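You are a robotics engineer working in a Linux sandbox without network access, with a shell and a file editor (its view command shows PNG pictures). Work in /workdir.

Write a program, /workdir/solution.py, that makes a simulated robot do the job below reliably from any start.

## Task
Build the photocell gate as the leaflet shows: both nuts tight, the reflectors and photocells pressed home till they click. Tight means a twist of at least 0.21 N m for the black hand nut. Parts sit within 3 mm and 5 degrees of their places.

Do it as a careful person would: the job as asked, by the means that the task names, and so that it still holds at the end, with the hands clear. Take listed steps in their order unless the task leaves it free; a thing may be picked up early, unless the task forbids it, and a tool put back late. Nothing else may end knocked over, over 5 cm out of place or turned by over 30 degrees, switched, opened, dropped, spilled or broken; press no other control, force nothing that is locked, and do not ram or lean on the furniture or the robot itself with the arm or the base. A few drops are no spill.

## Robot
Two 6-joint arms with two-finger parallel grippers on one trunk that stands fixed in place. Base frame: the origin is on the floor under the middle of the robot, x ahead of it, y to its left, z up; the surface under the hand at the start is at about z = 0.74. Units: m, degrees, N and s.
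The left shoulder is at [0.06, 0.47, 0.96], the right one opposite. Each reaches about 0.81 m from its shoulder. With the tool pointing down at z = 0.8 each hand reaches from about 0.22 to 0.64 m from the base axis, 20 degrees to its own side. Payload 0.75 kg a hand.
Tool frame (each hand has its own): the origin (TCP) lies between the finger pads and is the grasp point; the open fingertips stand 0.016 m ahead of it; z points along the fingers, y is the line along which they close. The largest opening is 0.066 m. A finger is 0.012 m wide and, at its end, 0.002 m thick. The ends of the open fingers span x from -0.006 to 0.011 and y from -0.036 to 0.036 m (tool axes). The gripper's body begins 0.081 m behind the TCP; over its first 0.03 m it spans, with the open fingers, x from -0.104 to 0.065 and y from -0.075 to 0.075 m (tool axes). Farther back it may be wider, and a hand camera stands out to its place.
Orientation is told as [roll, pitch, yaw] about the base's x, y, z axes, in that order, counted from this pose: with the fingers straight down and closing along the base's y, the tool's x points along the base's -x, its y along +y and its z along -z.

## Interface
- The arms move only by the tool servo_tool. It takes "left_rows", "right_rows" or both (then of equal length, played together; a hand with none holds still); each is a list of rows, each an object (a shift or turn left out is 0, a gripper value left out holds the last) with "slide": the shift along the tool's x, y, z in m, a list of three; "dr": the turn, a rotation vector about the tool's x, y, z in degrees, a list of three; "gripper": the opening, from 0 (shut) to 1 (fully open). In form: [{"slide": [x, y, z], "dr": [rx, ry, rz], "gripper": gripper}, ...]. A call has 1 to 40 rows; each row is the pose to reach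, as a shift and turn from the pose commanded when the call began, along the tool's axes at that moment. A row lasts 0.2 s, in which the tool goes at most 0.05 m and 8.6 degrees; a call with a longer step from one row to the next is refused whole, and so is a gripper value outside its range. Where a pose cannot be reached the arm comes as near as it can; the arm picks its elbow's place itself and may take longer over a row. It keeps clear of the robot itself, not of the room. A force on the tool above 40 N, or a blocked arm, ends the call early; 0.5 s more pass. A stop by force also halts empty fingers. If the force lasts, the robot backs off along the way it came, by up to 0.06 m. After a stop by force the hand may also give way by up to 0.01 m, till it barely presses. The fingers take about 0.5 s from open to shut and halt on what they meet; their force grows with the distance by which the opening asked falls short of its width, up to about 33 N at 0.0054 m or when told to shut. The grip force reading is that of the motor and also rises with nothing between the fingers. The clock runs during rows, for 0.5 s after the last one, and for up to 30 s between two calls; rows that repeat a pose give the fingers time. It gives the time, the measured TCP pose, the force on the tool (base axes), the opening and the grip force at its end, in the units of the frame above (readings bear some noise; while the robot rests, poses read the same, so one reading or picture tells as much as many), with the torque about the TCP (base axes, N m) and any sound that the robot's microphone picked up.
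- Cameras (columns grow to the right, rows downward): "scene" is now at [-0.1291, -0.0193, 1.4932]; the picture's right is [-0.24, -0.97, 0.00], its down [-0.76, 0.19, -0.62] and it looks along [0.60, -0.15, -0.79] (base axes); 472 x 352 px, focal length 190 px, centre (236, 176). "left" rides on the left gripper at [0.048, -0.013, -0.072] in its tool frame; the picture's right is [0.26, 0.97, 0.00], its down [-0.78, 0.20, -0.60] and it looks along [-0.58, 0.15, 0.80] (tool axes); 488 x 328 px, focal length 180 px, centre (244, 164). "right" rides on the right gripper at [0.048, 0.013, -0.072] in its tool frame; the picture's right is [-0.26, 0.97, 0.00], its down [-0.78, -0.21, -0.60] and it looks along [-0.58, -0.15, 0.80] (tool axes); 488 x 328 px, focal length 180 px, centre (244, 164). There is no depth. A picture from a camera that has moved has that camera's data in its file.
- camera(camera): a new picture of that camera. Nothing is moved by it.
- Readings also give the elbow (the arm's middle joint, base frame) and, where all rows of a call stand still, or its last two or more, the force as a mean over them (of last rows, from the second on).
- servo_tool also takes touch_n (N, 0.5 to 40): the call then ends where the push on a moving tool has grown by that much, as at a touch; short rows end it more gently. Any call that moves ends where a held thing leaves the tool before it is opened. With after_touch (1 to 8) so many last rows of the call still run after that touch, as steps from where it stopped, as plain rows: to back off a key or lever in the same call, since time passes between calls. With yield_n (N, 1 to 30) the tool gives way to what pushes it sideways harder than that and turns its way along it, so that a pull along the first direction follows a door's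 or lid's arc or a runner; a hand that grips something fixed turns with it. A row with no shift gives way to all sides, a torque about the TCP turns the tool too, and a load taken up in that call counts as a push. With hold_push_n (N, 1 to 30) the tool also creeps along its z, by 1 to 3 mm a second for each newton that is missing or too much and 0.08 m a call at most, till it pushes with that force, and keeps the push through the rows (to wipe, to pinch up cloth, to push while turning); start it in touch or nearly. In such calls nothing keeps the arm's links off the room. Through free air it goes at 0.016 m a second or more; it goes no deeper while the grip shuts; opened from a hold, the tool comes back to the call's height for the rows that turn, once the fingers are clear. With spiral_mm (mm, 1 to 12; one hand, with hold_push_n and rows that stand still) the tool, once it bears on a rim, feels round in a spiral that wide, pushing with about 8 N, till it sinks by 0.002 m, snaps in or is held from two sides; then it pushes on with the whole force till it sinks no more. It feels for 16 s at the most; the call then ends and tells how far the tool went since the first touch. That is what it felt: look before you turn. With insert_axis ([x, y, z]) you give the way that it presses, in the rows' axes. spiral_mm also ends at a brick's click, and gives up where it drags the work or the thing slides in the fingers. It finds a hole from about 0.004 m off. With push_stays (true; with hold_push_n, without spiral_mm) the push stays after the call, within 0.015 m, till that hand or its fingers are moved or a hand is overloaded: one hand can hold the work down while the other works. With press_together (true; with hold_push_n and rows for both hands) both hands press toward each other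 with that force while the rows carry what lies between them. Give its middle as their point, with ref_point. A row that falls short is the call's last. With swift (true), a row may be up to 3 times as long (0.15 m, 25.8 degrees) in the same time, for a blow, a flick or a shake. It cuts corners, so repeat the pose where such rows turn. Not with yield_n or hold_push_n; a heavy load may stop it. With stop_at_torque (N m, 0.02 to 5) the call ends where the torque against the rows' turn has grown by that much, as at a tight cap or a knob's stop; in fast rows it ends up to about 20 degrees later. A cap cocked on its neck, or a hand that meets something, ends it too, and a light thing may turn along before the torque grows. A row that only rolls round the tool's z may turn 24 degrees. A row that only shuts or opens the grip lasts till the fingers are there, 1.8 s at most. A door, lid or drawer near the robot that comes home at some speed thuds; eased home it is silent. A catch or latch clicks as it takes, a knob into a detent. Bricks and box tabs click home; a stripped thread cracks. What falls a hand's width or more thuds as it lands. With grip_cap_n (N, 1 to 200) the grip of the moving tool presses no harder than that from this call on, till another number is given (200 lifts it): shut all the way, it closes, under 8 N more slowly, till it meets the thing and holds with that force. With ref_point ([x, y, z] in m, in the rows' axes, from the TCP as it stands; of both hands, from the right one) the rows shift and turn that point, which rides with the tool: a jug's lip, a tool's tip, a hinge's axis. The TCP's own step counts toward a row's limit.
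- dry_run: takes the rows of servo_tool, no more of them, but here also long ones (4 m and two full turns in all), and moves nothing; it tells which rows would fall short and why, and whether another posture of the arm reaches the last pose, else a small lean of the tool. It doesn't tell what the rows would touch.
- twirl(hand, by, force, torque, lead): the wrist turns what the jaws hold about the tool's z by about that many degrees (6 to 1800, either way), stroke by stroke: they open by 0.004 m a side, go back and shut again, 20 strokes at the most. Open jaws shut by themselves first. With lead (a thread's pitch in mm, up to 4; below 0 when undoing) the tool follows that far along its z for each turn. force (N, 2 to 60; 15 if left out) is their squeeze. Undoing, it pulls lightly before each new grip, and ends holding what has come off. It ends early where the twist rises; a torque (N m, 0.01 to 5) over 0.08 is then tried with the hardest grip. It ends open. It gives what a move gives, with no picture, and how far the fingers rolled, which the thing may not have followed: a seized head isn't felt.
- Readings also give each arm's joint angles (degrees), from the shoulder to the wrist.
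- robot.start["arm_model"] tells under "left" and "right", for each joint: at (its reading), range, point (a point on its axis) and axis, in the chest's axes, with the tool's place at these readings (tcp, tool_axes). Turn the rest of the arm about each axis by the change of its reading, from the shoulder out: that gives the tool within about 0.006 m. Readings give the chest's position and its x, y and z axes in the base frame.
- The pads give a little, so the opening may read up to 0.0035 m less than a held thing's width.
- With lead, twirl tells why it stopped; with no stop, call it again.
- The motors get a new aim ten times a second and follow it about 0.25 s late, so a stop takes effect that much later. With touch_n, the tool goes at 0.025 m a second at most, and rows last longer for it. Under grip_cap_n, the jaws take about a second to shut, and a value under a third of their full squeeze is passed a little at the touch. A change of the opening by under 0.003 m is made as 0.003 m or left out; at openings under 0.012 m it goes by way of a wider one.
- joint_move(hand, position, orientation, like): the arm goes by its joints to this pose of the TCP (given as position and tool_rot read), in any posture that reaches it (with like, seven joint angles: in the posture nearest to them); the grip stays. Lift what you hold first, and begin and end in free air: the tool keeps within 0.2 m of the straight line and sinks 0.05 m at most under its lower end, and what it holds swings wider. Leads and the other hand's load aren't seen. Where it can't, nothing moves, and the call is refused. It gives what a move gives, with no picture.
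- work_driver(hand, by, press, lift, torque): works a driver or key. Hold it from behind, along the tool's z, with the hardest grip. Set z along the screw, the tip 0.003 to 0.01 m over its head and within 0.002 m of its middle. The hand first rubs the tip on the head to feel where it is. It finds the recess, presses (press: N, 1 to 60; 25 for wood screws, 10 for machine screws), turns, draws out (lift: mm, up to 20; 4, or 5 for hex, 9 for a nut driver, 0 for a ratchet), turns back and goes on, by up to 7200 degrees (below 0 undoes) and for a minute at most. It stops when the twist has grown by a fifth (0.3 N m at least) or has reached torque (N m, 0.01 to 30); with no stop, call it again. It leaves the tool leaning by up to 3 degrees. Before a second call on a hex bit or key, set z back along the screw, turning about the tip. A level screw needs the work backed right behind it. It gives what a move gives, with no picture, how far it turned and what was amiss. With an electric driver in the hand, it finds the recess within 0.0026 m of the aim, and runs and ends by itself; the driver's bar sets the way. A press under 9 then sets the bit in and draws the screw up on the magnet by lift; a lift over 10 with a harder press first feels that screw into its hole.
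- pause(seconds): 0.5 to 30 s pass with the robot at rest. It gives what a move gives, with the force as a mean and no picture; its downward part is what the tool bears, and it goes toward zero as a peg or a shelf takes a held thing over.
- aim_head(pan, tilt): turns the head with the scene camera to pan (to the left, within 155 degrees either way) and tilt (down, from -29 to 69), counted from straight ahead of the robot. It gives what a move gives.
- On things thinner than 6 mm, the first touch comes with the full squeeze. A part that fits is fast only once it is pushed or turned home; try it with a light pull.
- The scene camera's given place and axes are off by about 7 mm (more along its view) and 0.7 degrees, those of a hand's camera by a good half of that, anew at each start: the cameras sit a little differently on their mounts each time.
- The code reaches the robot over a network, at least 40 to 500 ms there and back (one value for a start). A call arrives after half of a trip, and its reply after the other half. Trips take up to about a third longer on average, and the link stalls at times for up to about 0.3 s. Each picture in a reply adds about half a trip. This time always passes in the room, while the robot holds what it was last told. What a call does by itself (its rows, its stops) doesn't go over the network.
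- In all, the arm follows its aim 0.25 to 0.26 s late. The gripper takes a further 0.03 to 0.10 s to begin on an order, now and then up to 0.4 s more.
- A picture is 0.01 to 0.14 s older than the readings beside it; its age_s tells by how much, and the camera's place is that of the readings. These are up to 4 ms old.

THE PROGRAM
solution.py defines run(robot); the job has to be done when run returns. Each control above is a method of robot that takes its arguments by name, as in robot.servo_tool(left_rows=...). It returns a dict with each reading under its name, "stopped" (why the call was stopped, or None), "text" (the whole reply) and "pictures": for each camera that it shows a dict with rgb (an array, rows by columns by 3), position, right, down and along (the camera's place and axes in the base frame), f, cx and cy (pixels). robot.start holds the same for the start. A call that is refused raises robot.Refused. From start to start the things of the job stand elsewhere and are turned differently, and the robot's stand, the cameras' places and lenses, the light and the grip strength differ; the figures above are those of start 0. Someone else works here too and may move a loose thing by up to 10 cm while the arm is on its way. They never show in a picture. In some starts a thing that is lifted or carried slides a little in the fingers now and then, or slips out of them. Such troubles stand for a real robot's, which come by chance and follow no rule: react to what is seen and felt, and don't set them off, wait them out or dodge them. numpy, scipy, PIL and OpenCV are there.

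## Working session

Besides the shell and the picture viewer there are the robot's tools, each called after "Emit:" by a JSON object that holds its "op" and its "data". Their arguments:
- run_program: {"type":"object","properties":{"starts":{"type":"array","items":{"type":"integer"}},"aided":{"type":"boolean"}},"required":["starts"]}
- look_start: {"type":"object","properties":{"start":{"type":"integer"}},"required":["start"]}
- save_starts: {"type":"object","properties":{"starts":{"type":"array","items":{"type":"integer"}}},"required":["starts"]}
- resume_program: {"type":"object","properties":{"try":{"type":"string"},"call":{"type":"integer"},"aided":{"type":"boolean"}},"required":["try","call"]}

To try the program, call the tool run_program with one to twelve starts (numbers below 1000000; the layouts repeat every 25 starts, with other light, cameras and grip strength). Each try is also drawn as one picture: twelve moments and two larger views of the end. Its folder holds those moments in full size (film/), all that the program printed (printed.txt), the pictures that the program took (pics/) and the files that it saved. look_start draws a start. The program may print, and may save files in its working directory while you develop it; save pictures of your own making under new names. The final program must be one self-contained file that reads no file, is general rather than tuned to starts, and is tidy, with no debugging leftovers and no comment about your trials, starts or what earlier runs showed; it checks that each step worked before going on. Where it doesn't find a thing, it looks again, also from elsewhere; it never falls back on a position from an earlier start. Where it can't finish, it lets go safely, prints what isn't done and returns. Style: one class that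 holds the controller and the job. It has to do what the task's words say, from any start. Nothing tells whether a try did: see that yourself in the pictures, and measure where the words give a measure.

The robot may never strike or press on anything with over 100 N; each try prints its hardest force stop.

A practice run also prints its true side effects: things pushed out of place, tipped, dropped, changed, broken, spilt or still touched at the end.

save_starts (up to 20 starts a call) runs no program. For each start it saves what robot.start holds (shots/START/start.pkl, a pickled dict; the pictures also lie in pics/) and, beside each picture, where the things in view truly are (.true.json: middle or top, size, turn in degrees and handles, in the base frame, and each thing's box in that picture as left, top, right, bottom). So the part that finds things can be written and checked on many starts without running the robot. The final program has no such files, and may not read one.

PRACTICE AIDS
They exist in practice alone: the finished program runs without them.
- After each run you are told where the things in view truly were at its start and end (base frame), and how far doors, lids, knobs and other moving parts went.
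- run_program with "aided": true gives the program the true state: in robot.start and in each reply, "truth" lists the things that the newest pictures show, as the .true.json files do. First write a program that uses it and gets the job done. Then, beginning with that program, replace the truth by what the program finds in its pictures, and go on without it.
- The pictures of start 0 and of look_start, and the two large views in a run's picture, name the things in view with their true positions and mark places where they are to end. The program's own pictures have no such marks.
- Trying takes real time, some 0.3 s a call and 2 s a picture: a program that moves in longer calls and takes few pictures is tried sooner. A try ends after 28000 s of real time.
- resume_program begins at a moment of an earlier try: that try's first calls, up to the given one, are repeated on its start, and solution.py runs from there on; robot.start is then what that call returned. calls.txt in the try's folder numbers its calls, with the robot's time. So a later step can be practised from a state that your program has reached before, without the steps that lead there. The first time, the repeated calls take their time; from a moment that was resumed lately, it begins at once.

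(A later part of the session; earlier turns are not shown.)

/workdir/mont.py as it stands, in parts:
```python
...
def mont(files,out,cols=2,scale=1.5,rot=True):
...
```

```bash
cd /workdir && cat src/c_filter.py
```

```text
# ---------------------------------------------------------------- the job

DEG = np.pi / 180
ARM_DOUBT = np.r_[[2 * DEG] * 6, [5 * MM] * 3, 0.5 * DEG, 0.5 * DEG, 0, [0.7 * MM] * 3, [0.3 * DEG] * 3]
LOCAL_DOUBT = np.repeat([0.5 * MM, 0.15 * DEG], 3)
SCENE_DOUBT = np.repeat([7 * MM, 0.7 * DEG], 3)
UPRIGHT, ON_SIDE, ON_END, UPSIDE_DOWN = np.eye(4), turn(X, 90), turn(Y, 90), turn(X, 180)
# For each kind: how many there are, the colour that shows it, where that colour lies on it, the least and the most
# of it (square millimetres), and its resting poses with the turn after which they repeat.
KINDS = {
    "leaflet": Record(count=1, colour=GREY, spot=(0, 35, 70), area=(8000, 2e5), rests=[(UPRIGHT, 360)]),
    "base": Record(count=1, colour=BLUE, spot=(0, 0, 12), area=(3000, 35000), rests=[(UPRIGHT, 180)]),
    "stand": Record(count=1, colour=BLACK, spot=(0, 0, 5), area=(800, 6000), rests=[(UPRIGHT, 180)]),
    "rack": Record(count=1, colour=BLACK, spot=(0, 0, 22), area=(2500, 16000), rests=[(UPRIGHT, 180)]),
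    "bar": Record(count=1, colour=GREY, spot=(0, 0, 8), area=(1500, 16000), rests=[(UPRIGHT, 180)]),
    "block": Record(count=2, colour=GREEN, spot=(0, 0, 15), area=(400, 5500), rests=[(UPRIGHT, 180), (ON_SIDE, 180), (ON_END, 180)]),
    "reflector": Record(count=3, colour=RED, spot=(0, 0, 7), area=(200, 1600), rests=[(UPRIGHT, 0), (ON_SIDE, 180)]),
    "photocell": Record(count=3, colour=ORANGE, spot=(0, 0, 8), area=(30, 700), rests=[(UPRIGHT, 0), (ON_SIDE, 360)]),
    "nut": Record(count=2, colour=BLACK, spot=(0, 0, 8), area=(250, 1800), rests=[(UPRIGHT, 0), (ON_SIDE, 180)]),
    "post": Record(count=2, colour=GREY, spot=(0, 0, 56), area=(500, 3500), rests=[(ON_SIDE, 360), (UPRIGHT, 90)]),
}
FIXED = ("leaflet", "rack", "stand")
# Parts that look much the same either way round: their length, and for the round ones a circle on their ends that is
# lighter than a limit on top (the nut's brass ring) or darker than it below (the reflector's hole).
ENDS = {"post": Record(length=114), "nut": Record(length=16.4, circle=11, limit=0.35),
        "reflector": Record(length=14.6, circle=3, limit=-0.3)}
# For each kind, in millimetres: its width between the fingers and their opening around it, the turn after which it
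# looks the same, the heights at which it is gripped, the leans of the hand with which it can be fitted, the height of
# its seat on the base, how far it goes on from where it first touches, and how much of that shows that it is going on.
HANDLING = {
    "reflector": Record(width=30, opening=44, period=15, heights=(12.3, 14), leans=(0,), seat=14, depth=6, sure=3.5),
    "post": Record(width=15, opening=29, period=90, heights=(85, 100), leans=range(0, -50, -11), seat=13.7, depth=24, sure=8),
    "block": Record(width=28, opening=48, period=180, heights=(25,), leans=(0, -10, -20), seat=38, depth=89, sure=8),
    "bar": Record(width=32, opening=46, period=180, heights=(10.5, 13, 15.8), leans=(0, -10, -20, -30), seat=127, depth=30, sure=17),
    "nut": Record(width=30, opening=44, period=15, heights=(11.5, 14), leans=(0,), seat=142, depth=15, sure=4),
    "photocell": Record(width=18, opening=32, period=15, heights=(57,), leans=(0,), seat=101.5, depth=40, sure=8),
    "base": Record(width=30, opening=44, period=90, heights=(26,)),
}
STEPS = [(kind, place) for kind, places in (
    ("reflector", PEG_PLACES), ("post", POST_PLACES), ("block", POST_PLACES), ("bar", (0,)), ("nut", POST_PLACES),
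    ("photocell", PEG_PLACES)) for place in places]
CLICKING = ("reflector", "photocell")
# Where a part is tried in turn if it does not go on, along and across the base.
SHIFTS = [0.85 * MM * np.sqrt(k) * np.array([np.cos(2.4 * k), np.sin(2.4 * k)]) for k in (0, 0, *range(2, 16))]
# Parts that hide their places from the camera, and from how far aside (tool axes) those places are first looked at.
LOOK_FROM = {"bar": (0.06, -0.035, 0), "nut": (-0.03, 0, 0), "block": (0, 0, 0)}
# Parts whose foot is seen from one side only, and by how much that misleads along the tool's x.
AIM_OFF = {"photocell": -1.2 * MM, "reflector": 0.5 * MM}
PAD = np.array([3, 0, 10]) * MM
# How a thing may sit in the fingers after a grip, and how it may slide there later, with the odds against that.
GRIP_DOUBT = np.array([1.2 * MM, 0.4 * MM, 1.5 * MM, 1 * DEG, 0.8 * DEG, 0.6 * DEG])
SLIPS = [(odds, swing, np.array([slide * MM, 0.1 * MM, slide * MM, roll * DEG, sway * DEG, 0.1 * DEG]))
         for odds, swing, slide, roll, sway in [(0, 0, 0.4, 0.3, 0.5), (5, 0, 3, 1, 5), (10, 0, 8, 1.5, 12)]
         + [(16, swing, 6, 1.5, 12) for swing in (-30, 30, -60, 60, -90, 90)]]
HOVER = 0.045
FULL_GRIP, LIGHT_GRIP = 200, 12
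# Twists in N m beyond the wrist's friction: what is aimed at, and the least that counts as tight with a margin.
TWIST, LEAST_TWIST = 0.34, 0.28
STROKE = 158
TABLE_POINTS = [np.array([x, y, TABLE]) for x, y in (
    (0.32, 0.05), (0.58, 0.05), (0.66, 0.3), (0.36, 0.3), (0.72, 0.2), (0.4, 0.5), (0.62, 0.48), (0.25, 0.2))]
HANDOVER = np.array([0.29, -0.01])
PARK = {"left": frame([0.3, 0.45, 1.03]) @ DOWN, "right": frame([0.3, -0.45, 1.03]) @ DOWN}
SAG = np.array([0, -1.05, -0.55, 0, 0, 0])
FRICTION = np.array([0.25, 0.65, 0.45, 0.12, 0.05, 0.25])
STIFFNESS = np.array([3.3, 3.3, 3.3, 0.9, 0.9, 0.21])
LEAST_STEP = np.array([0.05, 0.1, 0.1, 0.04, 0.04, 0.3])
JOINT_SPARE = np.array([3, 0.6, 6, 8, 4, 14])


class Setback(Exception):
    """A step did not work out and has to be begun again."""


def doubts(slide, rise, tilt, spin):
    """Standard deviations of a pose, from millimetres and degrees."""
    return np.r_[np.array([slide, slide, rise]) * MM, np.array([tilt, tilt, spin]) * DEG]


def resting_doubts(pose, slide):
    """Doubts about a thing that rests at a pose: only an upright one on the table is sure to be level."""
    return doubts(slide, 0.3, 0.1, 3) if pose[2, 2] > 0.9999 and pose[2, 3] < TABLE + 2 * MM else doubts(slide, 2, 4, 4)


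def on_table(kind, pose):
    return lifted(pose, 0.5 * MM - over_table(MODELS[kind], pose))


def reversed_pose(kind, pose):
    return pose @ frame(Z * ENDS[kind].length * MM) @ UPSIDE_DOWN


def seat_pose(kind, place):
    return frame(np.array([place, 0, HANDLING[kind].seat]) * MM) @ turn(Z, 90 * (kind == "block"))


def grasp_at(place, spin, lean, roll=0, aside=0):
    """The tool's pose in a part's frame with the pads at a place in it."""
    return frame(np.array(place) * MM) @ turn(Z, spin) @ turn(X, roll) @ turn(Y, lean) @ DOWN @ frame(-PAD - X * aside * MM)


@lru_cache(None)
def grasp_set(kind, purpose):
    """Grasps with their costs, to fit a part, to move it, or (given a place along it) to tow it."""
    handling, towing = HANDLING[kind], purpose in POST_PLACES
    leans = handling.leans if purpose == "fit" else range(-50, 1, 5) if towing else range(-180, 180, 5)
    rolls = (0, -7, 7, -14, 14) if towing and kind == "bar" else (0,)
    asides = (0, 3, 6) if purpose == "move" else (-PAD[0] / MM,) if kind == "nut" else (0,)
    heights = handling.heights + ((7.5, 4) if purpose == "move" and kind in ("reflector", "nut") else ())
    grasps = [(min(abs(height - handling.heights[0]) / 4, 1.5) + abs(roll) / 7 + aside / 2,
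               grasp_at((purpose if towing else 0, 0, height), spin, lean, roll, aside))
              for height, spin, lean, roll, aside in grid(heights, range(0, 360, handling.period), leans, rolls, asides)]
    if kind == "block" and purpose == "move":
        # One that lies on its side is taken by a wing, and one that is far off may be taken askew.
        grasps += [(0, frame(Z * 15 * MM) @ ON_SIDE @ grasp_at((wing, 0, 0), spin, lean))
                   for wing, spin, lean in grid((-22, 22), (0, 180), leans)]
        grasps += [(4 + (abs(skew) + abs(roll)) / 4, grasp_at((0, 0, 20), spin + skew, lean, roll))
                   for spin, skew, lean, roll in grid((0, 180), (-22, -11, 11, 22), range(-55, 0, 5), (-14, -7, 0, 7, 14))]
    return Record(costs=np.array([cost for cost, _ in grasps]), poses=np.array([pose for _, pose in grasps]))


@lru_cache(None)
def straddles():
    """Poses with their costs in which the open fingers stand askew on both sides of the bar."""
    options = grid(range(-96, 97, 48), (0, 180), (-34, -17, 0, 17, 34), range(-60, 1, 5))
    return Record(costs=np.abs(options[:, 0]) / 96 + np.abs(options[:, 2]) / 17,
                  poses=np.array([grasp_at((place, 0, 11.5), spin + skew, lean) for place, spin, skew, lean in options]))


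def squared(kind, grasp):
    """A grasp as it is once the pads have turned a block flat to them."""
    return inverse(aligned(inverse(grasp), PAD, Y)) if kind == "block" else grasp


def towed(start, end, pull, shares):
    """Poses of a long thing after shares of a straight pull at a place along it: it trails like a cart."""
    hitch, trail = apply(start, X * end), wrap(heading(start[:3, 0] * end) - heading(pull))
    swings = 2 * np.degrees(np.arctan(np.tan(trail * DEG / 2) * np.exp(-np.array(shares) * norm(pull) / 0.23))) - trail
    return [frame(hitch + np.r_[pull, 0] * share) @ turn(Z, swing) @ frame(-hitch) @ start
            for share, swing in zip(shares, swings)]


class GateBuilder:
    def __init__(self, robot):
        self.robot, self.reading = robot, robot.start
        self.random = np.random.default_rng(0)
        self.eye = {hand: find_eye(hand, robot.start["pictures"][hand], self.opening(hand)) for hand in HANDS}
        self.errors = {"left": np.zeros(24), "right": np.zeros(24), "scene": np.zeros(6)}
        self.rows = {"left": slice(0, 24), "right": slice(24, 48), "scene": slice(48, 54)}
        self.covariance = np.diag(np.r_[ARM_DOUBT, LOCAL_DOUBT, ARM_DOUBT, LOCAL_DOUBT, SCENE_DOUBT] ** 2)
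        self.last_look = {hand: self.tool(hand) for hand in HANDS}
        self.things, self.table_edge, self.last_seen, self.not_found, self.lifted_kinds = [], None, [], [], set()
        self.aim = {hand: self.joints(hand) + SAG for hand in HANDS}
        self.aim_known, self.sounds, self.steps = dict.fromkeys(HANDS, False), "", STEPS

    # ------------------------------------------------------------ what is known

    def opening(self, hand):
        return self.reading[hand + "_gripper_width"]

    def joints(self, hand):
        axes = Rotation.from_euler("xyz", self.reading[hand + "_tool_rot"], degrees=True).as_matrix()
        return backward(hand, frame(self.reading[hand + "_position"], axes) @ DOWN)

    def tool(self, hand):
        return calibrated(hand, self.joints(hand), self.errors[hand])

    def pose(self, thing):
        if thing.parent is None:
            return thing.local
        return (self.tool(thing.parent) if thing.parent in HANDS else self.pose(thing.parent)) @ thing.local

    def middle(self, thing):
        return apply(self.pose(thing), thing.shape.middle)

    def all_of(self, kind):
        return [thing for thing in self.things if thing.kind == kind]

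    @property
    def base(self):
        for base in self.all_of("base"):
            return base
        raise Setback("the base is not found")

    def fitted(self, kind, place):
        return next((thing for thing in self.all_of(kind) if thing.seat == place), None)

    def missing(self):
        return [kind for kind in HANDLING if sum(thing.trust > 0 for thing in self.all_of(kind)) < KINDS[kind].count]

    def add(self, kind, parent, local, spread):
        used = [thing.rows.start for thing in self.things]
        first = next(row for row in range(self.rows["scene"].stop, 10 ** 4, 6) if row not in used)
        self.covariance = np.pad(self.covariance, (0, max(0, first + 6 - len(self.covariance))))
        thing = Record(rows=slice(first, first + 6), kind=kind, shape=MODELS[kind], trust=1, fit=None, seat=None)
        self.things.append(thing)
        self.attach(thing, parent, local, spread)
        return thing

    def forget(self, thing):
        self.last_seen.append(np.r_[self.middle(thing)[:2], TABLE])
        self.things = [other for other in self.things if other is not thing and other.parent is not thing]

    def knows(self, thing):
        return any(other is thing for other in self.things)

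    def attach(self, thing, parent, local, spread):
        """Lets a thing go with a hand, with the base or with the table (None) from now on."""
        thing.parent, thing.local = parent, local
        self.covariance[thing.rows] = self.covariance[:, thing.rows] = 0
        self.loosen(thing, spread)

    @staticmethod
    def slack(thing, spread):
        """A thing's covariance for doubts in its parent's axes, about the finger pads or else its own origin."""
        lever = adjoint(inverse(thing.local) @ frame(PAD if thing.parent in HANDS else thing.local[:3, 3]))
        return lever * spread ** 2 @ lever.T

    def loosen(self, thing, spread):
        self.covariance[thing.rows, thing.rows] += self.slack(thing, spread)

    def correct(self, change):
        self.errors = {name: errors + change[self.rows[name]] for name, errors in self.errors.items()}
        for thing in self.things:
            thing.local = thing.local @ twist(change[thing.rows])

    def off_table(self, points):
        """How far points lie outside the table's edge (below zero: inside)."""
        return (points[..., :2] @ self.table_edge[:, :2].T + self.table_edge[:, 2]).max(-1)

    # ------------------------------------------------------------ seeing

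    def camera_pose(self, view, errors=None):
        errors = self.errors[view.camera] if errors is None else errors
        if view.camera == "scene":
            return view.given @ twist(errors)
        return calibrated(view.camera, view.joints, errors) @ self.eye[view.camera]

    def fingers(self, opening):
        return [np.diag([1, side, 1, 1]) @ frame(Y * opening / 2) for side in (1, -1)]

    def take_view(self, camera):
        picture = self.robot.camera(camera=camera)["pictures"][camera]
        axes = Rotation.from_matrix(np.c_[picture["right"], picture["down"], picture["along"]]).as_matrix()
        view = Record(camera=camera, focal=picture["f"], centre=np.array([picture["cx"], picture["cy"]]) - 0.5,
                      size=np.array(picture["rgb"].shape[1::-1]), given=frame(picture["position"], axes), fingers=[])
        if camera in HANDS:
            view.joints = backward(camera, view.given @ inverse(CAMERA[camera]))
            view.fingers = [(FINGER, inverse(self.eye[camera]) @ pose, MM) for pose in self.fingers(self.opening(camera))]
            self.forget_local_error(camera)
        view.clear = ~grown(sum((silhouette(view, FINGER, pose) for _, pose, _ in view.fingers), np.zeros(view.size[::-1])), 2)
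        ground = self.ground(view)
        near = np.all(np.abs(ground[..., :2] - [0.5, 0.05]) < [0.27, 0.52], -1) & view.clear
        for thing, pose in zip(self.things, self.placed(view)):
            near &= silhouette(view, thing.shape, pose) == 0
        describe(view, picture["rgb"].astype(np.float32), near)
        if self.table_edge is None:
            solid = cv2.morphologyEx(view.table.astype(np.uint8), cv2.MORPH_OPEN, np.ones((5, 5)))
< truncated lines 259-334 >
...  pose = to_camera @ frame(PAD) @ turn(Y, swing) @ frame(-PAD) @ thing.local
                spread = self.covariance[thing.rows, thing.rows] + self.slack(thing, slip)
                fit = self.refine(view, thing.shape, pose, adjoint(pose) @ spread @ adjoint(pose).T, blockers, 10)
                found += [(fit.score - odds, fit, spread)] if self.fits(fit) else []
        if found:
            _, fit, self.covariance[thing.rows, thing.rows] = max(found, key=lambda item: item[0])
            thing.local = self.eye[view.camera] @ fit.pose

    def fit_things(self, view, things):
        """Moves the filter's state so that the things fit the picture. Gives the new covariance."""
        total = np.zeros(len(self.covariance))
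        shown = self.outlines(view, things)
        standing = sorted((item for item in shown if item[0].parent != view.camera), key=lambda item: -item[2].weights.sum())
        if standing:
            lever = self.lever(view, *standing[0][:2])
            spread = lever @ self.covariance @ lever.T
            edges = Record(**{name: np.concatenate([getattr(item[2], name) for item in standing])
                              for name in ("points", "normals", "weights", "colours")})
            if doubt(view, edges, spread) > 1.5:
                total = self.covariance @ lever.T @ np.linalg.solve(spread, search(view, edges, spread, self.random)[0])
                self.correct(total)
                shown = self.outlines(view, things)
        for thing, pose, edges in (item for item in shown if item[0].parent != view.camera):
            spread = adjoint(pose) @ self.covariance[thing.rows, thing.rows] @ adjoint(pose).T
            unsure = doubt(view, edges, spread) > 1.5 and edges.weights.sum() > 8 and thing.kind not in FIXED
            fit = unsure and self.refine(view, thing.shape, pose, spread, self.blockers(view, thing, self.placed(view)), 3)
            if fit:
                change = np.zeros(len(total))
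                change[thing.rows] = untwist(inverse(pose) @ fit.pose)
                self.correct(change)
                total = total + change
        covariance = self.covariance
        for reach in (5, 3, 2, 2):
            levers, matrix, vector = [], [], []
            for thing, pose, edges in self.outlines(view, things):
                thing.fit, lever = measure(view, edges, reach), self.lever(view, thing, pose)
                levers.append(lever)
                matrix.append(thing.fit.matrix @ lever)
                vector.append(thing.fit.vector + matrix[-1] @ total)
            if levers:
                spread, matrix = self.covariance @ np.vstack(levers).T, np.vstack(matrix)
                gain = spread @ np.linalg.inv(np.eye(len(matrix)) + matrix @ spread)
                change = gain @ np.concatenate(vector) - total
                self.correct(change)
                total, covariance = total + change, self.covariance - gain @ (matrix @ self.covariance)
        return (covariance + covariance.T) / 2

    def snapshot(self):
        return self.errors, self.covariance.copy(), [(thing, thing.local) for thing in self.things]

    def go_back(self, errors, covariance, poses):
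        self.errors, self.covariance = errors, covariance.copy()
        for thing, pose in poses:
            thing.local = pose

    def track(self, view):
        """Updates the filter from a picture, leaving out things that are not where they were."""
        camera = self.camera_pose(view)
        view.lever = np.transpose([untwist(inverse(camera) @ self.camera_pose(view, self.errors[view.camera] + 1e-6 * step)) / 1e-6
                                   for step in np.eye(len(self.errors[view.camera]))])
        for thing in self.things:
            thing.fit = None
            if self.is_loose(thing):
                self.loosen(thing, doubts(0.15, 0, 0, 0.1))
            elif thing.parent == view.camera:
                self.follow_load(view, thing)
        things = [thing for thing in self.things if thing.kind != "leaflet"
                  and (thing.parent not in HANDS or thing.parent == view.camera)]
        before = self.snapshot()
        while True:
            covariance = self.fit_things(view, things)
            if not any(thing.fit and not self.fits(thing.fit) for thing in things):
                break
            things = [thing for thing in things if self.fits(thing.fit)]
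            self.go_back(*before)
        self.covariance = covariance

    def refit(self, view, thing):
        """Looks whether a long thing that fits poorly has been nudged, or taken one hole off. Tells whether it has."""
        group = [other for other in self.things if (other is thing or other.parent is thing) and other.fit]
        fits, before = [other.fit for other in group], self.snapshot()

        def match():
            return np.average([other.fit.match for other in group], weights=[other.fit.size for other in group])

        least = match() + 0.15 if sum(fit.size for fit in fits) > 15 else 1
        for shift in () if least > 0.98 else PEG_PLACES if thing.kind == "bar" else (0,):
            thing.local = thing.local @ frame(X * shift * MM)
            self.loosen(thing, doubts(6, 0, 0, 3))
            self.fit_things(view, group)
            if match() > max(least, 0.75) and sum(other.fit.size - 0.7 * fit.size for other, fit in zip(group, fits)) > 0:
                return True
            self.go_back(*before)
        for other, fit in zip(group, fits):
            other.fit = fit
        return False

    def update_trust(self):
        for thing in self.things:
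            fit = thing.fit
            if fit and thing.seat is None and thing.parent not in HANDS:
                if fit.share > 0.5 and fit.size > 10 or fit.size > 50 and self.fits(fit):
                    gone = fit.fill < 0.15 and fit.match < 0.35
                    thing.trust = min(thing.trust + (1 if self.fits(fit) else -2 if gone else -1), 3)

    @staticmethod
    def fits(fit):
        """Tells whether a fit shows a thing: by its edges and its colour, or by very good edges, as metal mirrors the table."""
        return fit is not None and (fit.match > 0.45 and fit.fill > 0.25 or fit.match > 0.72 and fit.size > 10)

    def detect(self, view, kind, perched=False):
        """Looks for things of a kind that nothing known explains: on the table, or else perched on something."""
        wanted, to_camera, found = KINDS[kind], inverse(self.camera_pose(view)), False
        free = view.free
        if perched:
            others = {RED, GREEN, BLUE_OR_BLACK, GREY, BLACK} - {wanted.colour}
            free = view.clear & ~grown(sum((silhouette(view, shape, pose, others) for shape, pose, _ in view.known), 0 * free), 2)
        count, labels, stats, centres = cv2.connectedComponentsWithStats(np.uint8(free & (view.colours[wanted.colour] > 0.5)))
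        for label in 1 + np.argsort(-stats[1:, 4])[:8]:
            # A further one of a kind is only looked for upright, where someone may have moved one.
            sure = sum(thing.seat is not None or thing.parent in HANDS for thing in self.all_of(kind))
            complete = wanted.count <= sum(thing.trust > 0 and (not thing.fit or self.fits(thing.fit)) for thing in self.all_of(kind))
            if sure == wanted.count or complete and (wanted.count == 1 or kind == "post" or perched):
                break
            blob, heights = (labels == label) & (view.free | perched), np.arange(0, 0.15, 2 * MM)
            ray = apply(to_camera, [self.ground(view, centres[label], TABLE + height) for height in heights])
            support = heights[hidden(ray, view.known).argmin()] + 2 * MM if perched else 0
            blur = ray[0, 2] / view.focal / MM
            if perched and (blur > 2.5 or self.room(MODELS["nut"], frame(ray[0]), view.known) > 0.035):
                continue
            if blob.sum() >= 8 and wanted.area[0] < blob.sum() * blur ** 2 < wanted.area[1]:
                rests = wanted.rests[:1] if complete or blur > 3.5 and kind != "post" else wanted.rests
                pose = self.explain(view, kind, blob, rests, support)
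                if pose is not None:
                    self.admit(kind, pose, resting_doubts(pose, 2 + 2 * blur))
                    self.account_for(view, MODELS[kind], to_camera @ pose)
                    found = True
        return found

    @staticmethod
    def account_for(view, shape, pose):
        view.free = view.free & ~grown(silhouette(view, shape, pose), 6 if shape is MODELS["leaflet"] else 2)
        view.known.append((shape, pose, 0.5 * MM))

    def explain(self, view, kind, blob, rests, support):
        """The pose of a kind of thing that explains a patch of its colour, if there is one. With support it may tilt."""
        shape, to_camera = MODELS[kind], inverse(self.camera_pose(view))
        blockers = view.fingers + ([] if support else view.known)
        pixels, guesses = np.argwhere(blob)[:, ::-1], []
        for rest, period in rests:
            spot = apply(on_table(kind, rest), np.array(KINDS[kind].spot) * MM)
            points = self.ground(view, pixels, spot[2] + support)
            middle, long = points.mean(0), norm((rest[:3, :3] @ shape.half)[:2]) > 0.05
            if long:
                axis = np.linalg.eigh(np.cov(points[:, :2].T))[1][:, 1]
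                yaws = heading(axis) - (90 if kind == "post" else 0) + np.arange(0, period, 180)
            else:
                yaws = np.arange(0, max(period, 1), 20)
            rise, tilt = (5, 12) if support else (0.5, 0.3 if rest is UPRIGHT else 3)
            for yaw in yaws:
                pose = frame(middle) @ turn(Z, yaw) @ frame(-spot) @ on_table(kind, rest)
                lever = adjoint(to_camera @ frame(middle) @ turn(Z, yaw))
                spread = lever * doubts(0.2 * shape.radius / MM if long else 4, rise, tilt, 8 * (period > 0)) ** 2 @ lever.T
                edges = outline(view, shape, to_camera @ pose, blockers)
                if edges.weights.sum() > 5:
                    change, score = search(view, edges, spread, self.random)
                    guesses.append((score + 0.2 * (rest is UPRIGHT), twist(change) @ to_camera @ pose, spread / 9, rest))
        best, chosen = 0, None
        for _, pose, spread, rest in sorted(guesses, key=lambda guess: -guess[0])[:3]:
            fit = self.refine(view, shape, pose, spread, blockers, 4 if support else 1)
            if fit and fit.match > (0.55 if rest is UPRIGHT and not support else 0.7) and fit.fill > 0.4 and fit.share > 0.4:
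                covered, pose = grown(silhouette(view, shape, fit.pose), 1)[blob].mean(), inverse(to_camera) @ fit.pose
                score = fit.match + 0.5 * fit.fill + covered + 0.12 * (rest is UPRIGHT)
                room = min(self.room(shape, fit.pose, view.known), over_table(shape, pose))
                if covered > 0.6 and score > best and -5.5 * MM < room < 0.01:
                    best, chosen = score, pose if support else self.rested(kind, pose)
        return chosen

    def is_reversed(self, view, thing, pose):
        """Tells whether a close picture shows that a thing is the other way round than it was taken to be."""
        ends = ENDS[thing.kind]
        eye = inverse(pose)[:3, 3] - Z * ends.length / 2 * MM
        if thing.kind == "post":
            outlines = [outline(view, thing.shape, at, view.fingers) for at in (pose, reversed_pose("post", pose))]
            now, other = (measure(view, edges, 2).match if edges.weights.sum() > 30 else np.nan for edges in outlines)
            return other > now + 0.04
        if norm(eye) > 0.16 or abs(unit(eye)[2]) < 0.35 or thing.fit.share < 0.8:
            return False
        height = ends.length * (eye[2] > 0)
        inner, outer = (np.median(pixel_values(view.red[None], 0, project(view, apply(pose, prism(disc(size), height, height) * MM))))
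                        for size in (ends.circle, 21))
        return (inner - outer > ends.limit) != (eye[2] > 0)

    @staticmethod
    def rested(kind, pose):
        """A pose laid exactly on the table. Blocks and the bar are the same either way up."""
        middle = apply(pose, MODELS[kind].middle)
        if kind in ("block", "bar") and pose[2, 2] < -0.7:
            pose = frame(middle) @ turn(pose[:3, 0], 180) @ frame(-middle) @ pose
        return on_table(kind, aligned(pose, middle, Z))

    def admit(self, kind, pose, spread):
        """Enters a thing that was found, in place of the one that it most likely is."""
        middle = apply(pose, MODELS[kind].middle)
        same = [thing for thing in self.all_of(kind) if KINDS[kind].count == 1
                or thing.parent is None and norm(self.middle(thing) - middle) < 0.02]
        if kind == "stand":
            for thing in same:
                self.forget(thing)
            stand = self.add(kind, None, pose, spread)
            stand.shape = MODELS["empty stand"]
            for x in STAND_PLACES:
                self.add("post", stand, frame((x * MM, 0, 5 * MM)), doubts(0.4, 0.3, 0.5, 1.5))
        elif same:
            flipped = kind == "base" and same[0].local[:3, 0] @ pose[:3, 0] < 0
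            self.attach(same[0], None, pose @ turn(Z, 180 * flipped), spread)
            same[0].trust, same[0].fit = 1, None
        else:
            self.add(kind, None, pose, spread)

    def look(self, camera):
        """Takes a picture, updates what is known, and finds things that are new or have moved."""
        view = self.take_view(camera)
        self.track(view)
        if any([self.refit(view, thing) for thing in self.things if thing.kind in ("base", "bar") and thing.parent is None]):
            self.track(view)
        self.update_trust()
        view.free, view.known = view.clear & (self.off_table(self.ground(view)) < -5 * MM), []
        for thing, pose in zip(self.things, self.placed(view)):
            if thing.kind in ENDS and thing.parent is None and self.fits(thing.fit) and self.is_reversed(view, thing, pose):
                local = reversed_pose(thing.kind, thing.local)
                self.attach(thing, None, local, resting_doubts(local, 3))
            if thing.parent is not None or not thing.fit or self.fits(thing.fit) or thing.trust > 1 and thing.kind in FIXED:
                self.account_for(view, thing.shape, pose)
        found = [self.detect(view, kind) for kind in KINDS if kind != ("post" if camera == "scene" else "leaflet")]
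        if camera in HANDS:
            found += [self.detect(view, kind, True) for kind in self.missing() if kind in self.lifted_kinds]
        for thing in self.things:
            refuted = thing.trust < 0 or thing.trust == 0 and thing.kind not in self.missing()
            if refuted and (self.is_loose(thing) or getattr(thing.parent, "kind", None) == "base"):
                self.forget(thing)
        if any(found):
            self.track(view)
        return view
```

```bash
cd /workdir && grep -n "SETBACK\|search\|checkpoint photo\|pick .* photocell" runs/030_start76/log.txt | cut -c1-260 | tail -30; cat rp.py | head -40; cat mont.py
```

```text
2:[27 60s] search ['photocell']
3:[77 198s] searched [] bas(427,58,741 y-160 t0)t3 pos(565,251,745 y90 t0)t3 pos(565,303,745 y90 t0)t3 bar(627,44,740 y98 t0)t3 blo(353,248,740 y-3 t0)t3 blo(642,356,740 y111 t0)t3 ref(261,-166,740 y-0 t0)t3 ref(481,-302,740 y-0 t0)t3 ref(720,-304,740 y-0 t0)t
119:SETBACK the nut is not where it was
120:[418 781s] search ['nut']
121:[421 786s] searched [] bas(358,277,741 y-94 t0)t3 nut(640,-373,740 y1 t0)t3 pho(380,-131,740 y0 t0)t3 pho(627,-347,752 y93 t90)t3 pho(286,-334,740 y1 t0)t3 nut(330,-62,740 y-0 t0)t1
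166:[646 1457s] checkpoint photocell-52_646
167:[646 1457s] pick right photocell (380,-131,740 y0 t0) lean 0
170:[664 1487s] pick left photocell (315,17,740 y18 t0) lean 0
182:[693 1541s] checkpoint photocell0_693
183:[693 1541s] pick right photocell (285,-333,740 y1 t0) lean 0
187:[714 1575s] pick left photocell (315,15,740 y33 t0) lean 0
199:[744 1627s] checkpoint photocell52_744
200:[744 1627s] pick right photocell (627,-346,752 y93 t90) lean 20
203:SETBACK no photocell can be got hold of
204:[761 1660s] search ['photocell']
205:[764 1673s] searched [] bas(358,278,741 y-94 t0)t3 pho(322,-22,754 y156 t90)t1
206:[765 1674s] checkpoint photocell52_765
207:[765 1674s] pick left photocell (322,-22,754 y156 t90) lean 33
208:SETBACK the photocell is not where it was
209:[769 1682s] search ['photocell']
210:[771 1686s] searched [] bas(358,278,741 y-94 t0)t3 pho(322,-23,751 y154 t94)t1
211:[772 1688s] checkpoint photocell52_772
212:[772 1688s] pick left photocell (322,-23,751 y154 t94) lean 49
213:SETBACK the photocell is not where it was
214:[776 1697s] search ['photocell']
215:[778 1705s] searched [] bas(358,278,741 y-94 t0)t3 pho(322,-23,751 y154 t94)t1
216:[779 1706s] checkpoint photocell52_779
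217:[779 1706s] pick left photocell (322,-23,751 y154 t94) lean 49
221:[795 1739s] pick left photocell (480,500,740 y-116 t0) lean 0
# helpers to replay logged runs from checkpoints
from off import *
import glob,an14
def ck(run,pattern):
    out=[]
    for f in glob.glob(f'/workdir/runs/{run}/ck_{pattern}.pkl'): out.append(pickle.load(open(f,'rb')))
    return sorted(out,key=lambda x:x[0])
def state(d):
    g=GateBuilder.__new__(GateBuilder);g.__dict__=pickle.loads(pickle.dumps(d));g.robot=Fake({},{});g.__dict__.setdefault('lifted_kinds',set())
    for t in g.things: t.shape=MODELS['empty stand' if t.kind=='stand' else t.kind]
    return g
def replies(run): return an14.load(f'/workdir/runs/{run}/replies.pkl')
def P(p): return '(%.0f,%.0f,%.0f y%.0f t%.0f)'%(*p[:3,3]*1e3,heading(p[:3,0]),angle(p[:3,2],Z))
import functools
replies=functools.lru_cache(8)(replies)
def at(run,n,after=False):
    "controller as it was before (after) the look with call number n"
    g=state(pickle.load(open(f'/workdir/runs/{run}/states/{n}{"a" if after else ""}.pkl','rb')));c,k,r=replies(run)[n]
    g.cam=k['camera'];g.robot.pic=r['pictures'][g.cam];g.truth=r.get('truth',[]);return g
def looks(run): return sorted(int(os.path.basename(f)[:-5]) for f in glob.glob(f'/workdir/runs/{run}/states/*a.pkl'))
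def rectify(g,t,v,z0=-5,z1=90,w=16,s=10):
    pose=g.placed(v)[[x is t for x in g.things].index(True)];eye=inverse(pose)[:3,3];side=unit(np.cross(Z,eye))
    zz,uu=np.meshgrid(np.arange(z0,z1,1/s),np.arange(-w,w,1/s));pts=apply(pose,(zz[...,None]*Z+uu[...,None]*side)*MM)
    im=cv2.remap(g.robot.pic['rgb'][...,::-1],project(v,pts).astype(np.float32),None,cv2.INTER_CUBIC)
    im=(255*(im/255.)**.7).astype(np.uint8)
    for z in range(0,z1,5): im[:14 if z%10==0 else 7,int((z-z0)*s)]=(0,0,255)
    for u in range(-15,16,5): im[min(int((u+w)*s),len(im)-1),::6]=(255,0,0)
    return im
import sys,cv2,numpy as np
def mont(files,out,cols=2,scale=1.5,rot=True):
    ims=[]
    for f in files:
        im=cv2.imread(f) if isinstance(f,str) else f
        if rot and isinstance(f,str) and 'scene' not in f and 'film' not in f: im=im[::-1,::-1].copy()
        im=cv2.resize(im,None,fx=scale,fy=scale,interpolation=cv2.INTER_CUBIC)
        if isinstance(f,str): cv2.putText(im,f.split('/')[-1][:-4],(3,14),0,0.5,(0,255,255),1)
        ims.append(im)
    H=max(i.shape[0] for i in ims);W=max(i.shape[1] for i in ims)
    rows=(len(ims)+cols-1)//cols
    M=np.zeros((rows*H,cols*W,3),np.uint8)
    for k,i in enumerate(ims): M[k//cols*H:k//cols*H+i.shape[0],k%cols*W:k%cols*W+i.shape[1]]=i
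    cv2.imwrite(out,M)
if __name__=='__main__':
    mont(sys.argv[4:],sys.argv[1],int(sys.argv[2]),float(sys.argv[3]))
```

```bash
cd /workdir && ls runs/030_start76/seen | tail -22 | tr '\n' ' '; python3 - <<'E'
from mont import *
import glob
f=[x for x in sorted(glob.glob('runs/030_start76/seen/*.jpg')) if 764<=int(x[-8:-4])<=784]
print(f)
mont(f[:9],'/tmp/m.png',3,0.62,False)
E
```

```text
0761.jpg 0764.jpg 0767.jpg 0769.jpg 0771.jpg 0774.jpg 0776.jpg 0778.jpg 0781.jpg 0783.jpg 0788.jpg 0790.jpg 0795.jpg 0797.jpg 0799.jpg 0803.jpg 0805.jpg 0807.jpg 0817.jpg 0824.jpg 0830.jpg 0845.jpg ['runs/030_start76/seen/0764.jpg', 'runs/030_start76/seen/0767.jpg', 'runs/030_start76/seen/0769.jpg', 'runs/030_start76/seen/0771.jpg', 'runs/030_start76/seen/0774.jpg', 'runs/030_start76/seen/0776.jpg', 'runs/030_start76/seen/0778.jpg', 'runs/030_start76/seen/0781.jpg', 'runs/030_start76/seen/0783.jpg']
```

```bash
cd /workdir && sed -n 30,135p src/b_vision.py
```

```text
    return cv2.dilate(mask.astype(np.uint8), np.ones((2 * pixels + 1, 2 * pixels + 1))) > 0


def describe(view, rgb, on_table):
    """Adds colour and edge layers to a view. Colours are told relative to the table, whatever the light."""
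    tone = np.log(cv2.GaussianBlur(rgb, (0, 0), 0.8) + 8)
    chosen = tone[on_table] if on_table.sum() > 500 else tone.reshape(-1, 3)
    chosen = chosen[chosen.sum(1) >= np.percentile(chosen.sum(1), 30)]
    yellowness = chosen[:, 1] - chosen[:, 2]
    table = np.median(chosen[yellowness >= np.median(yellowness)], 0)
    tone -= table
    redness, blueness, light = tone[..., 0] - tone[..., 1], tone[..., 2] - tone[..., 1], tone.mean(2)
    around = cv2.morphologyEx(np.minimum(light, 0), cv2.MORPH_CLOSE, np.ones((41, 41)))
    warm, green = ramp(redness, 0.12, 0.28), ramp(-redness, 0.2, 0.3) * ramp(-blueness, -0.1, 0)
    yellow = ramp(-blueness / np.maximum(redness, 0.1), 0.08, 0.22)
    blue = ramp(blueness, 0.22, 0.3) * ramp(-light, 0.05, 0.25)
    plain = (1 - warm) * (1 - green) * (1 - blue)
    grey = plain * ramp(blueness, 0.04, 0.1) * ramp(light, -0.95, -0.65)
    black = plain * ramp(-light + 0.5 * np.maximum(around, -0.8), 0.4, 0.7)
    pink = warm * ramp(-redness, -0.7, -0.5)
    view.colours = np.array([warm * (1 - yellow), warm * yellow, np.maximum(warm * yellow, pink), green, blue, blue + black,
                             grey, black, 0 * light])
    view.red = np.log(rgb[..., 0] + 8)
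    view.table = (np.abs(redness) < 0.06) & (np.abs(blueness) < 0.06) & (light > -0.9)
    view.contrasts = cv2.transform(rgb / np.exp(table), np.array([[0.33, 0.33, 0.33], [1.2, -1.2, 0], [0, -1.5, 1.5]]))
    smooth = cv2.GaussianBlur(view.contrasts, (0, 0), 1.3)
    across, down = (cv2.Sobel(smooth, cv2.CV_32F, dx, 1 - dx) / (smooth[..., :1] + 0.3) / 8 for dx in (1, 0))
    view.edges = np.array([np.tanh(norm(across * float(np.cos(a)) + down * float(np.sin(a))) / 0.06)
                           for a in np.arange(8) * np.pi / 8])


def hidden(points, blockers):
    """Tells which points (camera frame) lie behind one of the blockers: (model, pose, margin)."""
    found = np.zeros(len(points), bool)
    rays, reach = unit(points), norm(points)
    for shape, pose, margin in blockers:
        middles = apply(pose, shape.middles)
        ahead = rays @ middles.T
        near = (np.sum(middles ** 2, 1) - ahead ** 2 < (shape.radii + 2 * MM) ** 2) & (ahead - shape.radii < reach[:, None])
        which, solid = np.nonzero(near)
        if len(which):
            planes = shape.planes[solid]
            slope = np.einsum("ijk,ik->ij", planes[..., :3], points[which] @ pose[:3, :3])
            crossing = -(planes @ inverse(pose)[:, 3] - margin) / np.where(np.abs(slope) < 1e-12, 1e-12, slope)
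            entry, leaving = np.where(slope < 0, crossing, 0).max(1), np.where(slope < 0, 1, crossing).min(1)
            found[which[entry < np.minimum(leaving, 1)]] = True
    return found


def outline(view, shape, pose, blockers):
    """The edges of a model that a camera sees: points, pixels, outward normals and weights."""
    to_eye = unit(inverse(pose)[:3, 3] - shape.points)
    a, b = np.sum(shape.face * to_eye, 1), np.sum(shape.other_face * to_eye, 1)
    rim = shape.crease == 2
    index = np.flatnonzero(np.where(rim, a > 0.2, (a * b < 0) | ((shape.crease == 1) & (a > 0.2) & (b > 0.2))))
    outward = shape.face[index] + shape.other_face[index]
    points = apply(pose, shape.points[index])
    pixels = project(view, points)
    tangent = (project(view, points + 1e-4 * shape.along[index] @ pose[:3, :3].T) - pixels) / 1e-4
    normals = unit(tangent[:, ::-1] * [1, -1])
    normals *= np.sign(np.sum(normals * (project(view, points + 1e-4 * outward @ pose[:3, :3].T) - pixels), 1))[:, None]
    contour = (a * b < 0)[index] & ~rim[index]
    weights = np.minimum(norm(tangent) * shape.length[index] / 3, 1) * np.where(contour | rim[index], 1, 0.4)
    own = ~hidden(points + 0.3 * MM * outward @ pose[:3, :3].T, [(shape, pose, 0)])
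    seen = own & (points[:, 2] > 0.02) & inside(view, pixels)
    seen[seen] = ~hidden(points[seen], blockers)
    return Record(index=index[seen], points=points[seen], pixels=pixels[seen], normals=normals[seen], weights=weights[seen],
                  colours=np.where(contour, shape.colour[index], CHROME)[seen],
                  share=weights[seen].sum() / (weights[own].sum() + 1e-9))


def edge_motion(view, edges):
    """Pixels by which each edge sample moves along its normal for a twist in the camera's frame."""
    points, normals = edges.points, edges.normals
    slide = view.focal * np.c_[normals, -np.sum(normals * points[:, :2], 1) / points[:, 2]] / points[:, 2:]
    return np.c_[slide, np.cross(points, slide)]


def doubt(view, edges, covariance):
    """Pixels by which the edges may be off."""
    motion = edge_motion(view, edges)
    return np.sqrt(np.average(np.sum(motion @ covariance * motion, 1), weights=edges.weights))


def search(view, edges, covariance, random):
    """The twist, drawn from a covariance, that lays the edges best on the picture, and its score."""
    take = random.choice(len(edges.weights), 110, p=edges.weights / edges.weights.sum())
    points, normals, colours = edges.points[take], edges.normals[take], edges.colours[take]
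    direction = np.round(np.arctan2(normals[:, 1], normals[:, 0]) * 8 / np.pi).astype(int) % 8
    values, vectors = np.linalg.eigh(covariance)
    root, spread = vectors * np.sqrt(np.maximum(values, 0)), doubt(view, edges, covariance)
    best, scale, count = np.zeros(6), 1.2, int(np.clip(15 * spread ** 2, 200, 2500))
    while True:
        draws = best + np.vstack([np.zeros(6), scale * random.normal(size=(count, 6)) @ root.T])
        turned = np.cross(draws[:, None, 3:], points) + draws[:, None, :3]
        pixels = project(view, points + turned)
        gap = normals * np.clip(0.25 * scale * spread, 1.8, 4)
        scores = (pixel_values(view.edges, direction, pixels) + pixel_values(view.colours, colours, pixels - gap)
                  - pixel_values(view.colours, colours, pixels + gap))
        clear = pixel_values(view.clear[None], 0, pixels) | (points[:, 2] < FINGERTIP_RANGE)
        scores = np.where(clear & inside(view, pixels, 0), scores, 0.3).mean(1)
        best, scale, count = draws[scores.argmax()], scale * 0.35, 200
        if scale * spread < 0.7:
            return best, scores.max()
```

View /tmp/m.png

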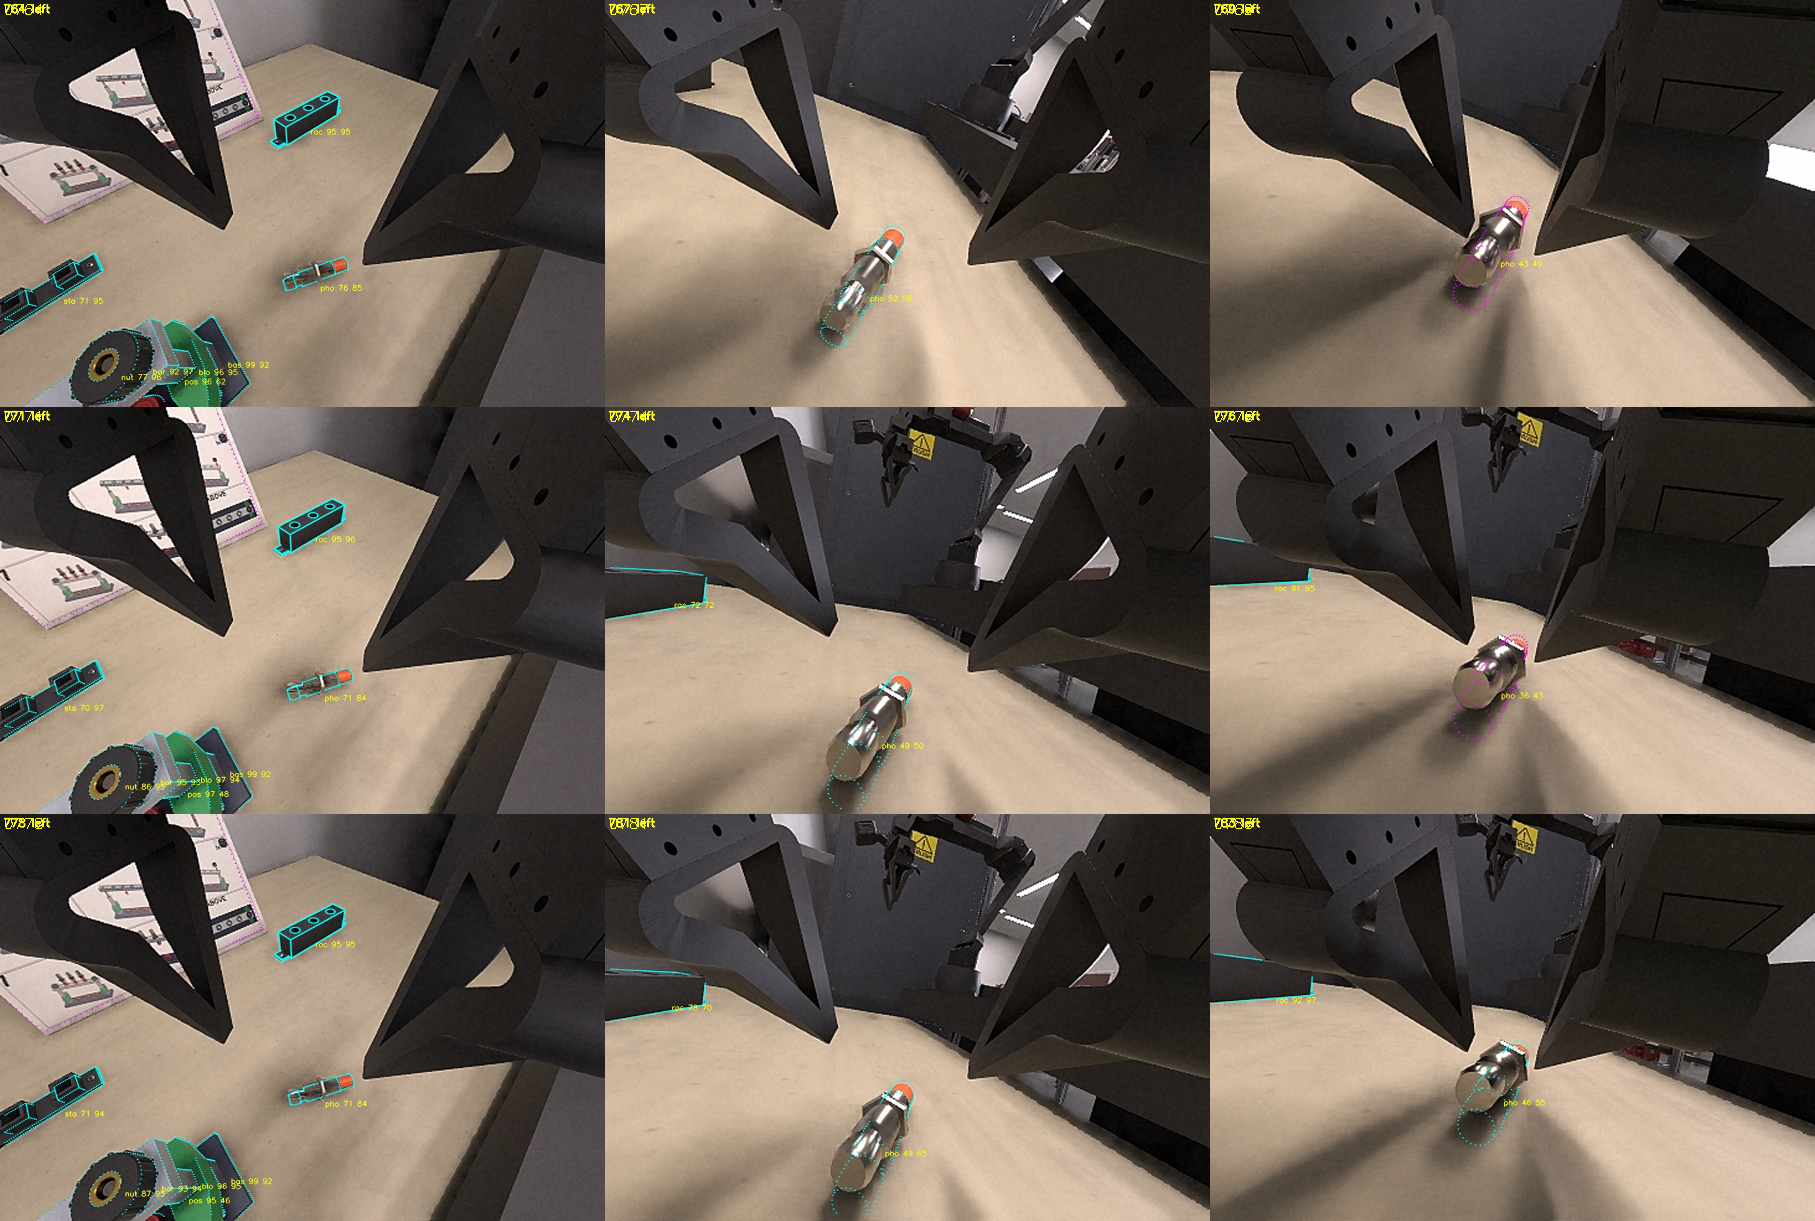

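```bash
cd /workdir && sed -n 136,170p src/b_vision.py; sed -n 262,334p src/c_filter.py | grep -n "def " ; sed -n '/def refine/,/def follow_load/p' src/c_filter.py
```

```text
def edge_offsets(view, pixels, normals, reach):
    """Distance along each normal to the likeliest edge, and that edge's strength."""
    steps = np.arange(-reach - 2, reach + 2.01, 0.5)
    places = (pixels[:, None] + normals[:, None] * steps[:, None]).astype(np.float32)
    profile = cv2.remap(view.contrasts, places, None, cv2.INTER_LINEAR, borderMode=cv2.BORDER_REPLICATE)
    change, steps = norm(profile[:, 4:] - profile[:, :-4]), steps[3:-3]
    middle = change[:, 1:-1]
    peaks = (middle >= change[:, :-2]) & (middle > change[:, 2:])
    scores = peaks * middle / (middle + 0.15) * np.exp(-0.5 * (steps / reach) ** 2)
    best = scores.argmax(1)
    before, at, after = (change[np.arange(len(best)), best + k] for k in range(3))
    offsets = steps[best] + 0.25 * (before - after) / np.minimum(before - 2 * at + after, -1e-6)
    return np.clip(offsets, -reach, reach), at * (scores.max(1) > 0)


def measure(view, edges, reach):
    """What the picture says about a model's twist (information matrix and vector), and how well the model fits."""
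    offsets, strength = edge_offsets(view, edges.pixels, edges.normals, reach)
    weights = edges.weights * strength ** 2 / (strength ** 2 + 0.1 ** 2) / (1 + (3 * offsets / reach) ** 2)
    weights *= 5 / (1 + weights.sum() / 80)
    motion = np.c_[edge_motion(view, edges), np.ones(len(offsets))]
    matrix, vector = motion.T @ (motion * weights[:, None]), motion.T @ (weights * offsets)
    blur = matrix[:6, 6] / (matrix[6, 6] + 1 / 0.25 ** 2)
    coloured = edges.weights * (edges.colours != CHROME)
    fill = pixel_values(view.colours, edges.colours, edges.pixels - 2 * edges.normals)
    unknown = 0.5 + 0.12 * (edges.weights.sum() - coloured.sum())
    return Record(matrix=matrix[:6, :6] - np.outer(blur, matrix[6, :6]), vector=vector[:6] - blur * vector[6],
                  match=np.average(ramp(strength, 0.03, 0.09) * ramp(-np.abs(offsets), -1.4, -0.7), weights=edges.weights),
                  fill=(coloured @ fill + unknown / 2) / (coloured.sum() + unknown), size=edges.weights.sum(), share=edges.share)


def find_eye(hand, picture, opening):
    """The hand camera's pose on the gripper, from the outline of the open fingers."""
    view = Record(focal=picture["f"], centre=np.array([picture["cx"], picture["cy"]]) - 0.5)
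    view.contrasts = picture["rgb"].astype(np.float32) / 250
3:    def forget_local_error(self, hand):
14:    def ground(self, view, pixels=None, height=TABLE):
22:    def placed(self, view):
28:    def blockers(self, view, thing, poses):
31:    def outlines(self, view, things):
41:    def lever(self, view, thing, pose):
51:    def refine(self, view, shape, pose, covariance, blockers, tries=1):
68:    def follow_load(self, view, thing):
    def refine(self, view, shape, pose, covariance, blockers, tries=1):
        """Fits one model alone, with its doubt given as a twist in the camera's frame. Gives the best fit, if any."""
        first, fits = outline(view, shape, pose, blockers), []
        for _ in range(tries if first.weights.sum() > 3 else 0):
            change = search(view, first, covariance, self.random)[0]
            for reach in (3, 2, 2):
                edges = outline(view, shape, twist(change) @ pose, blockers)
                if edges.weights.sum() < 3:
                    break
                fit = measure(view, edges, reach)
                pull = np.linalg.solve(np.eye(6) + fit.matrix @ covariance, fit.vector + fit.matrix @ change)
                change = covariance @ pull
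            else:
                fit.pose, fit.score = twist(change) @ pose, fit.size * (fit.match + 0.3 * fit.fill - 0.5) - 0.2 * pull @ change
                fits.append(fit)
        return max(fits, key=lambda fit: fit.score, default=None)

    def follow_load(self, view, thing):
```

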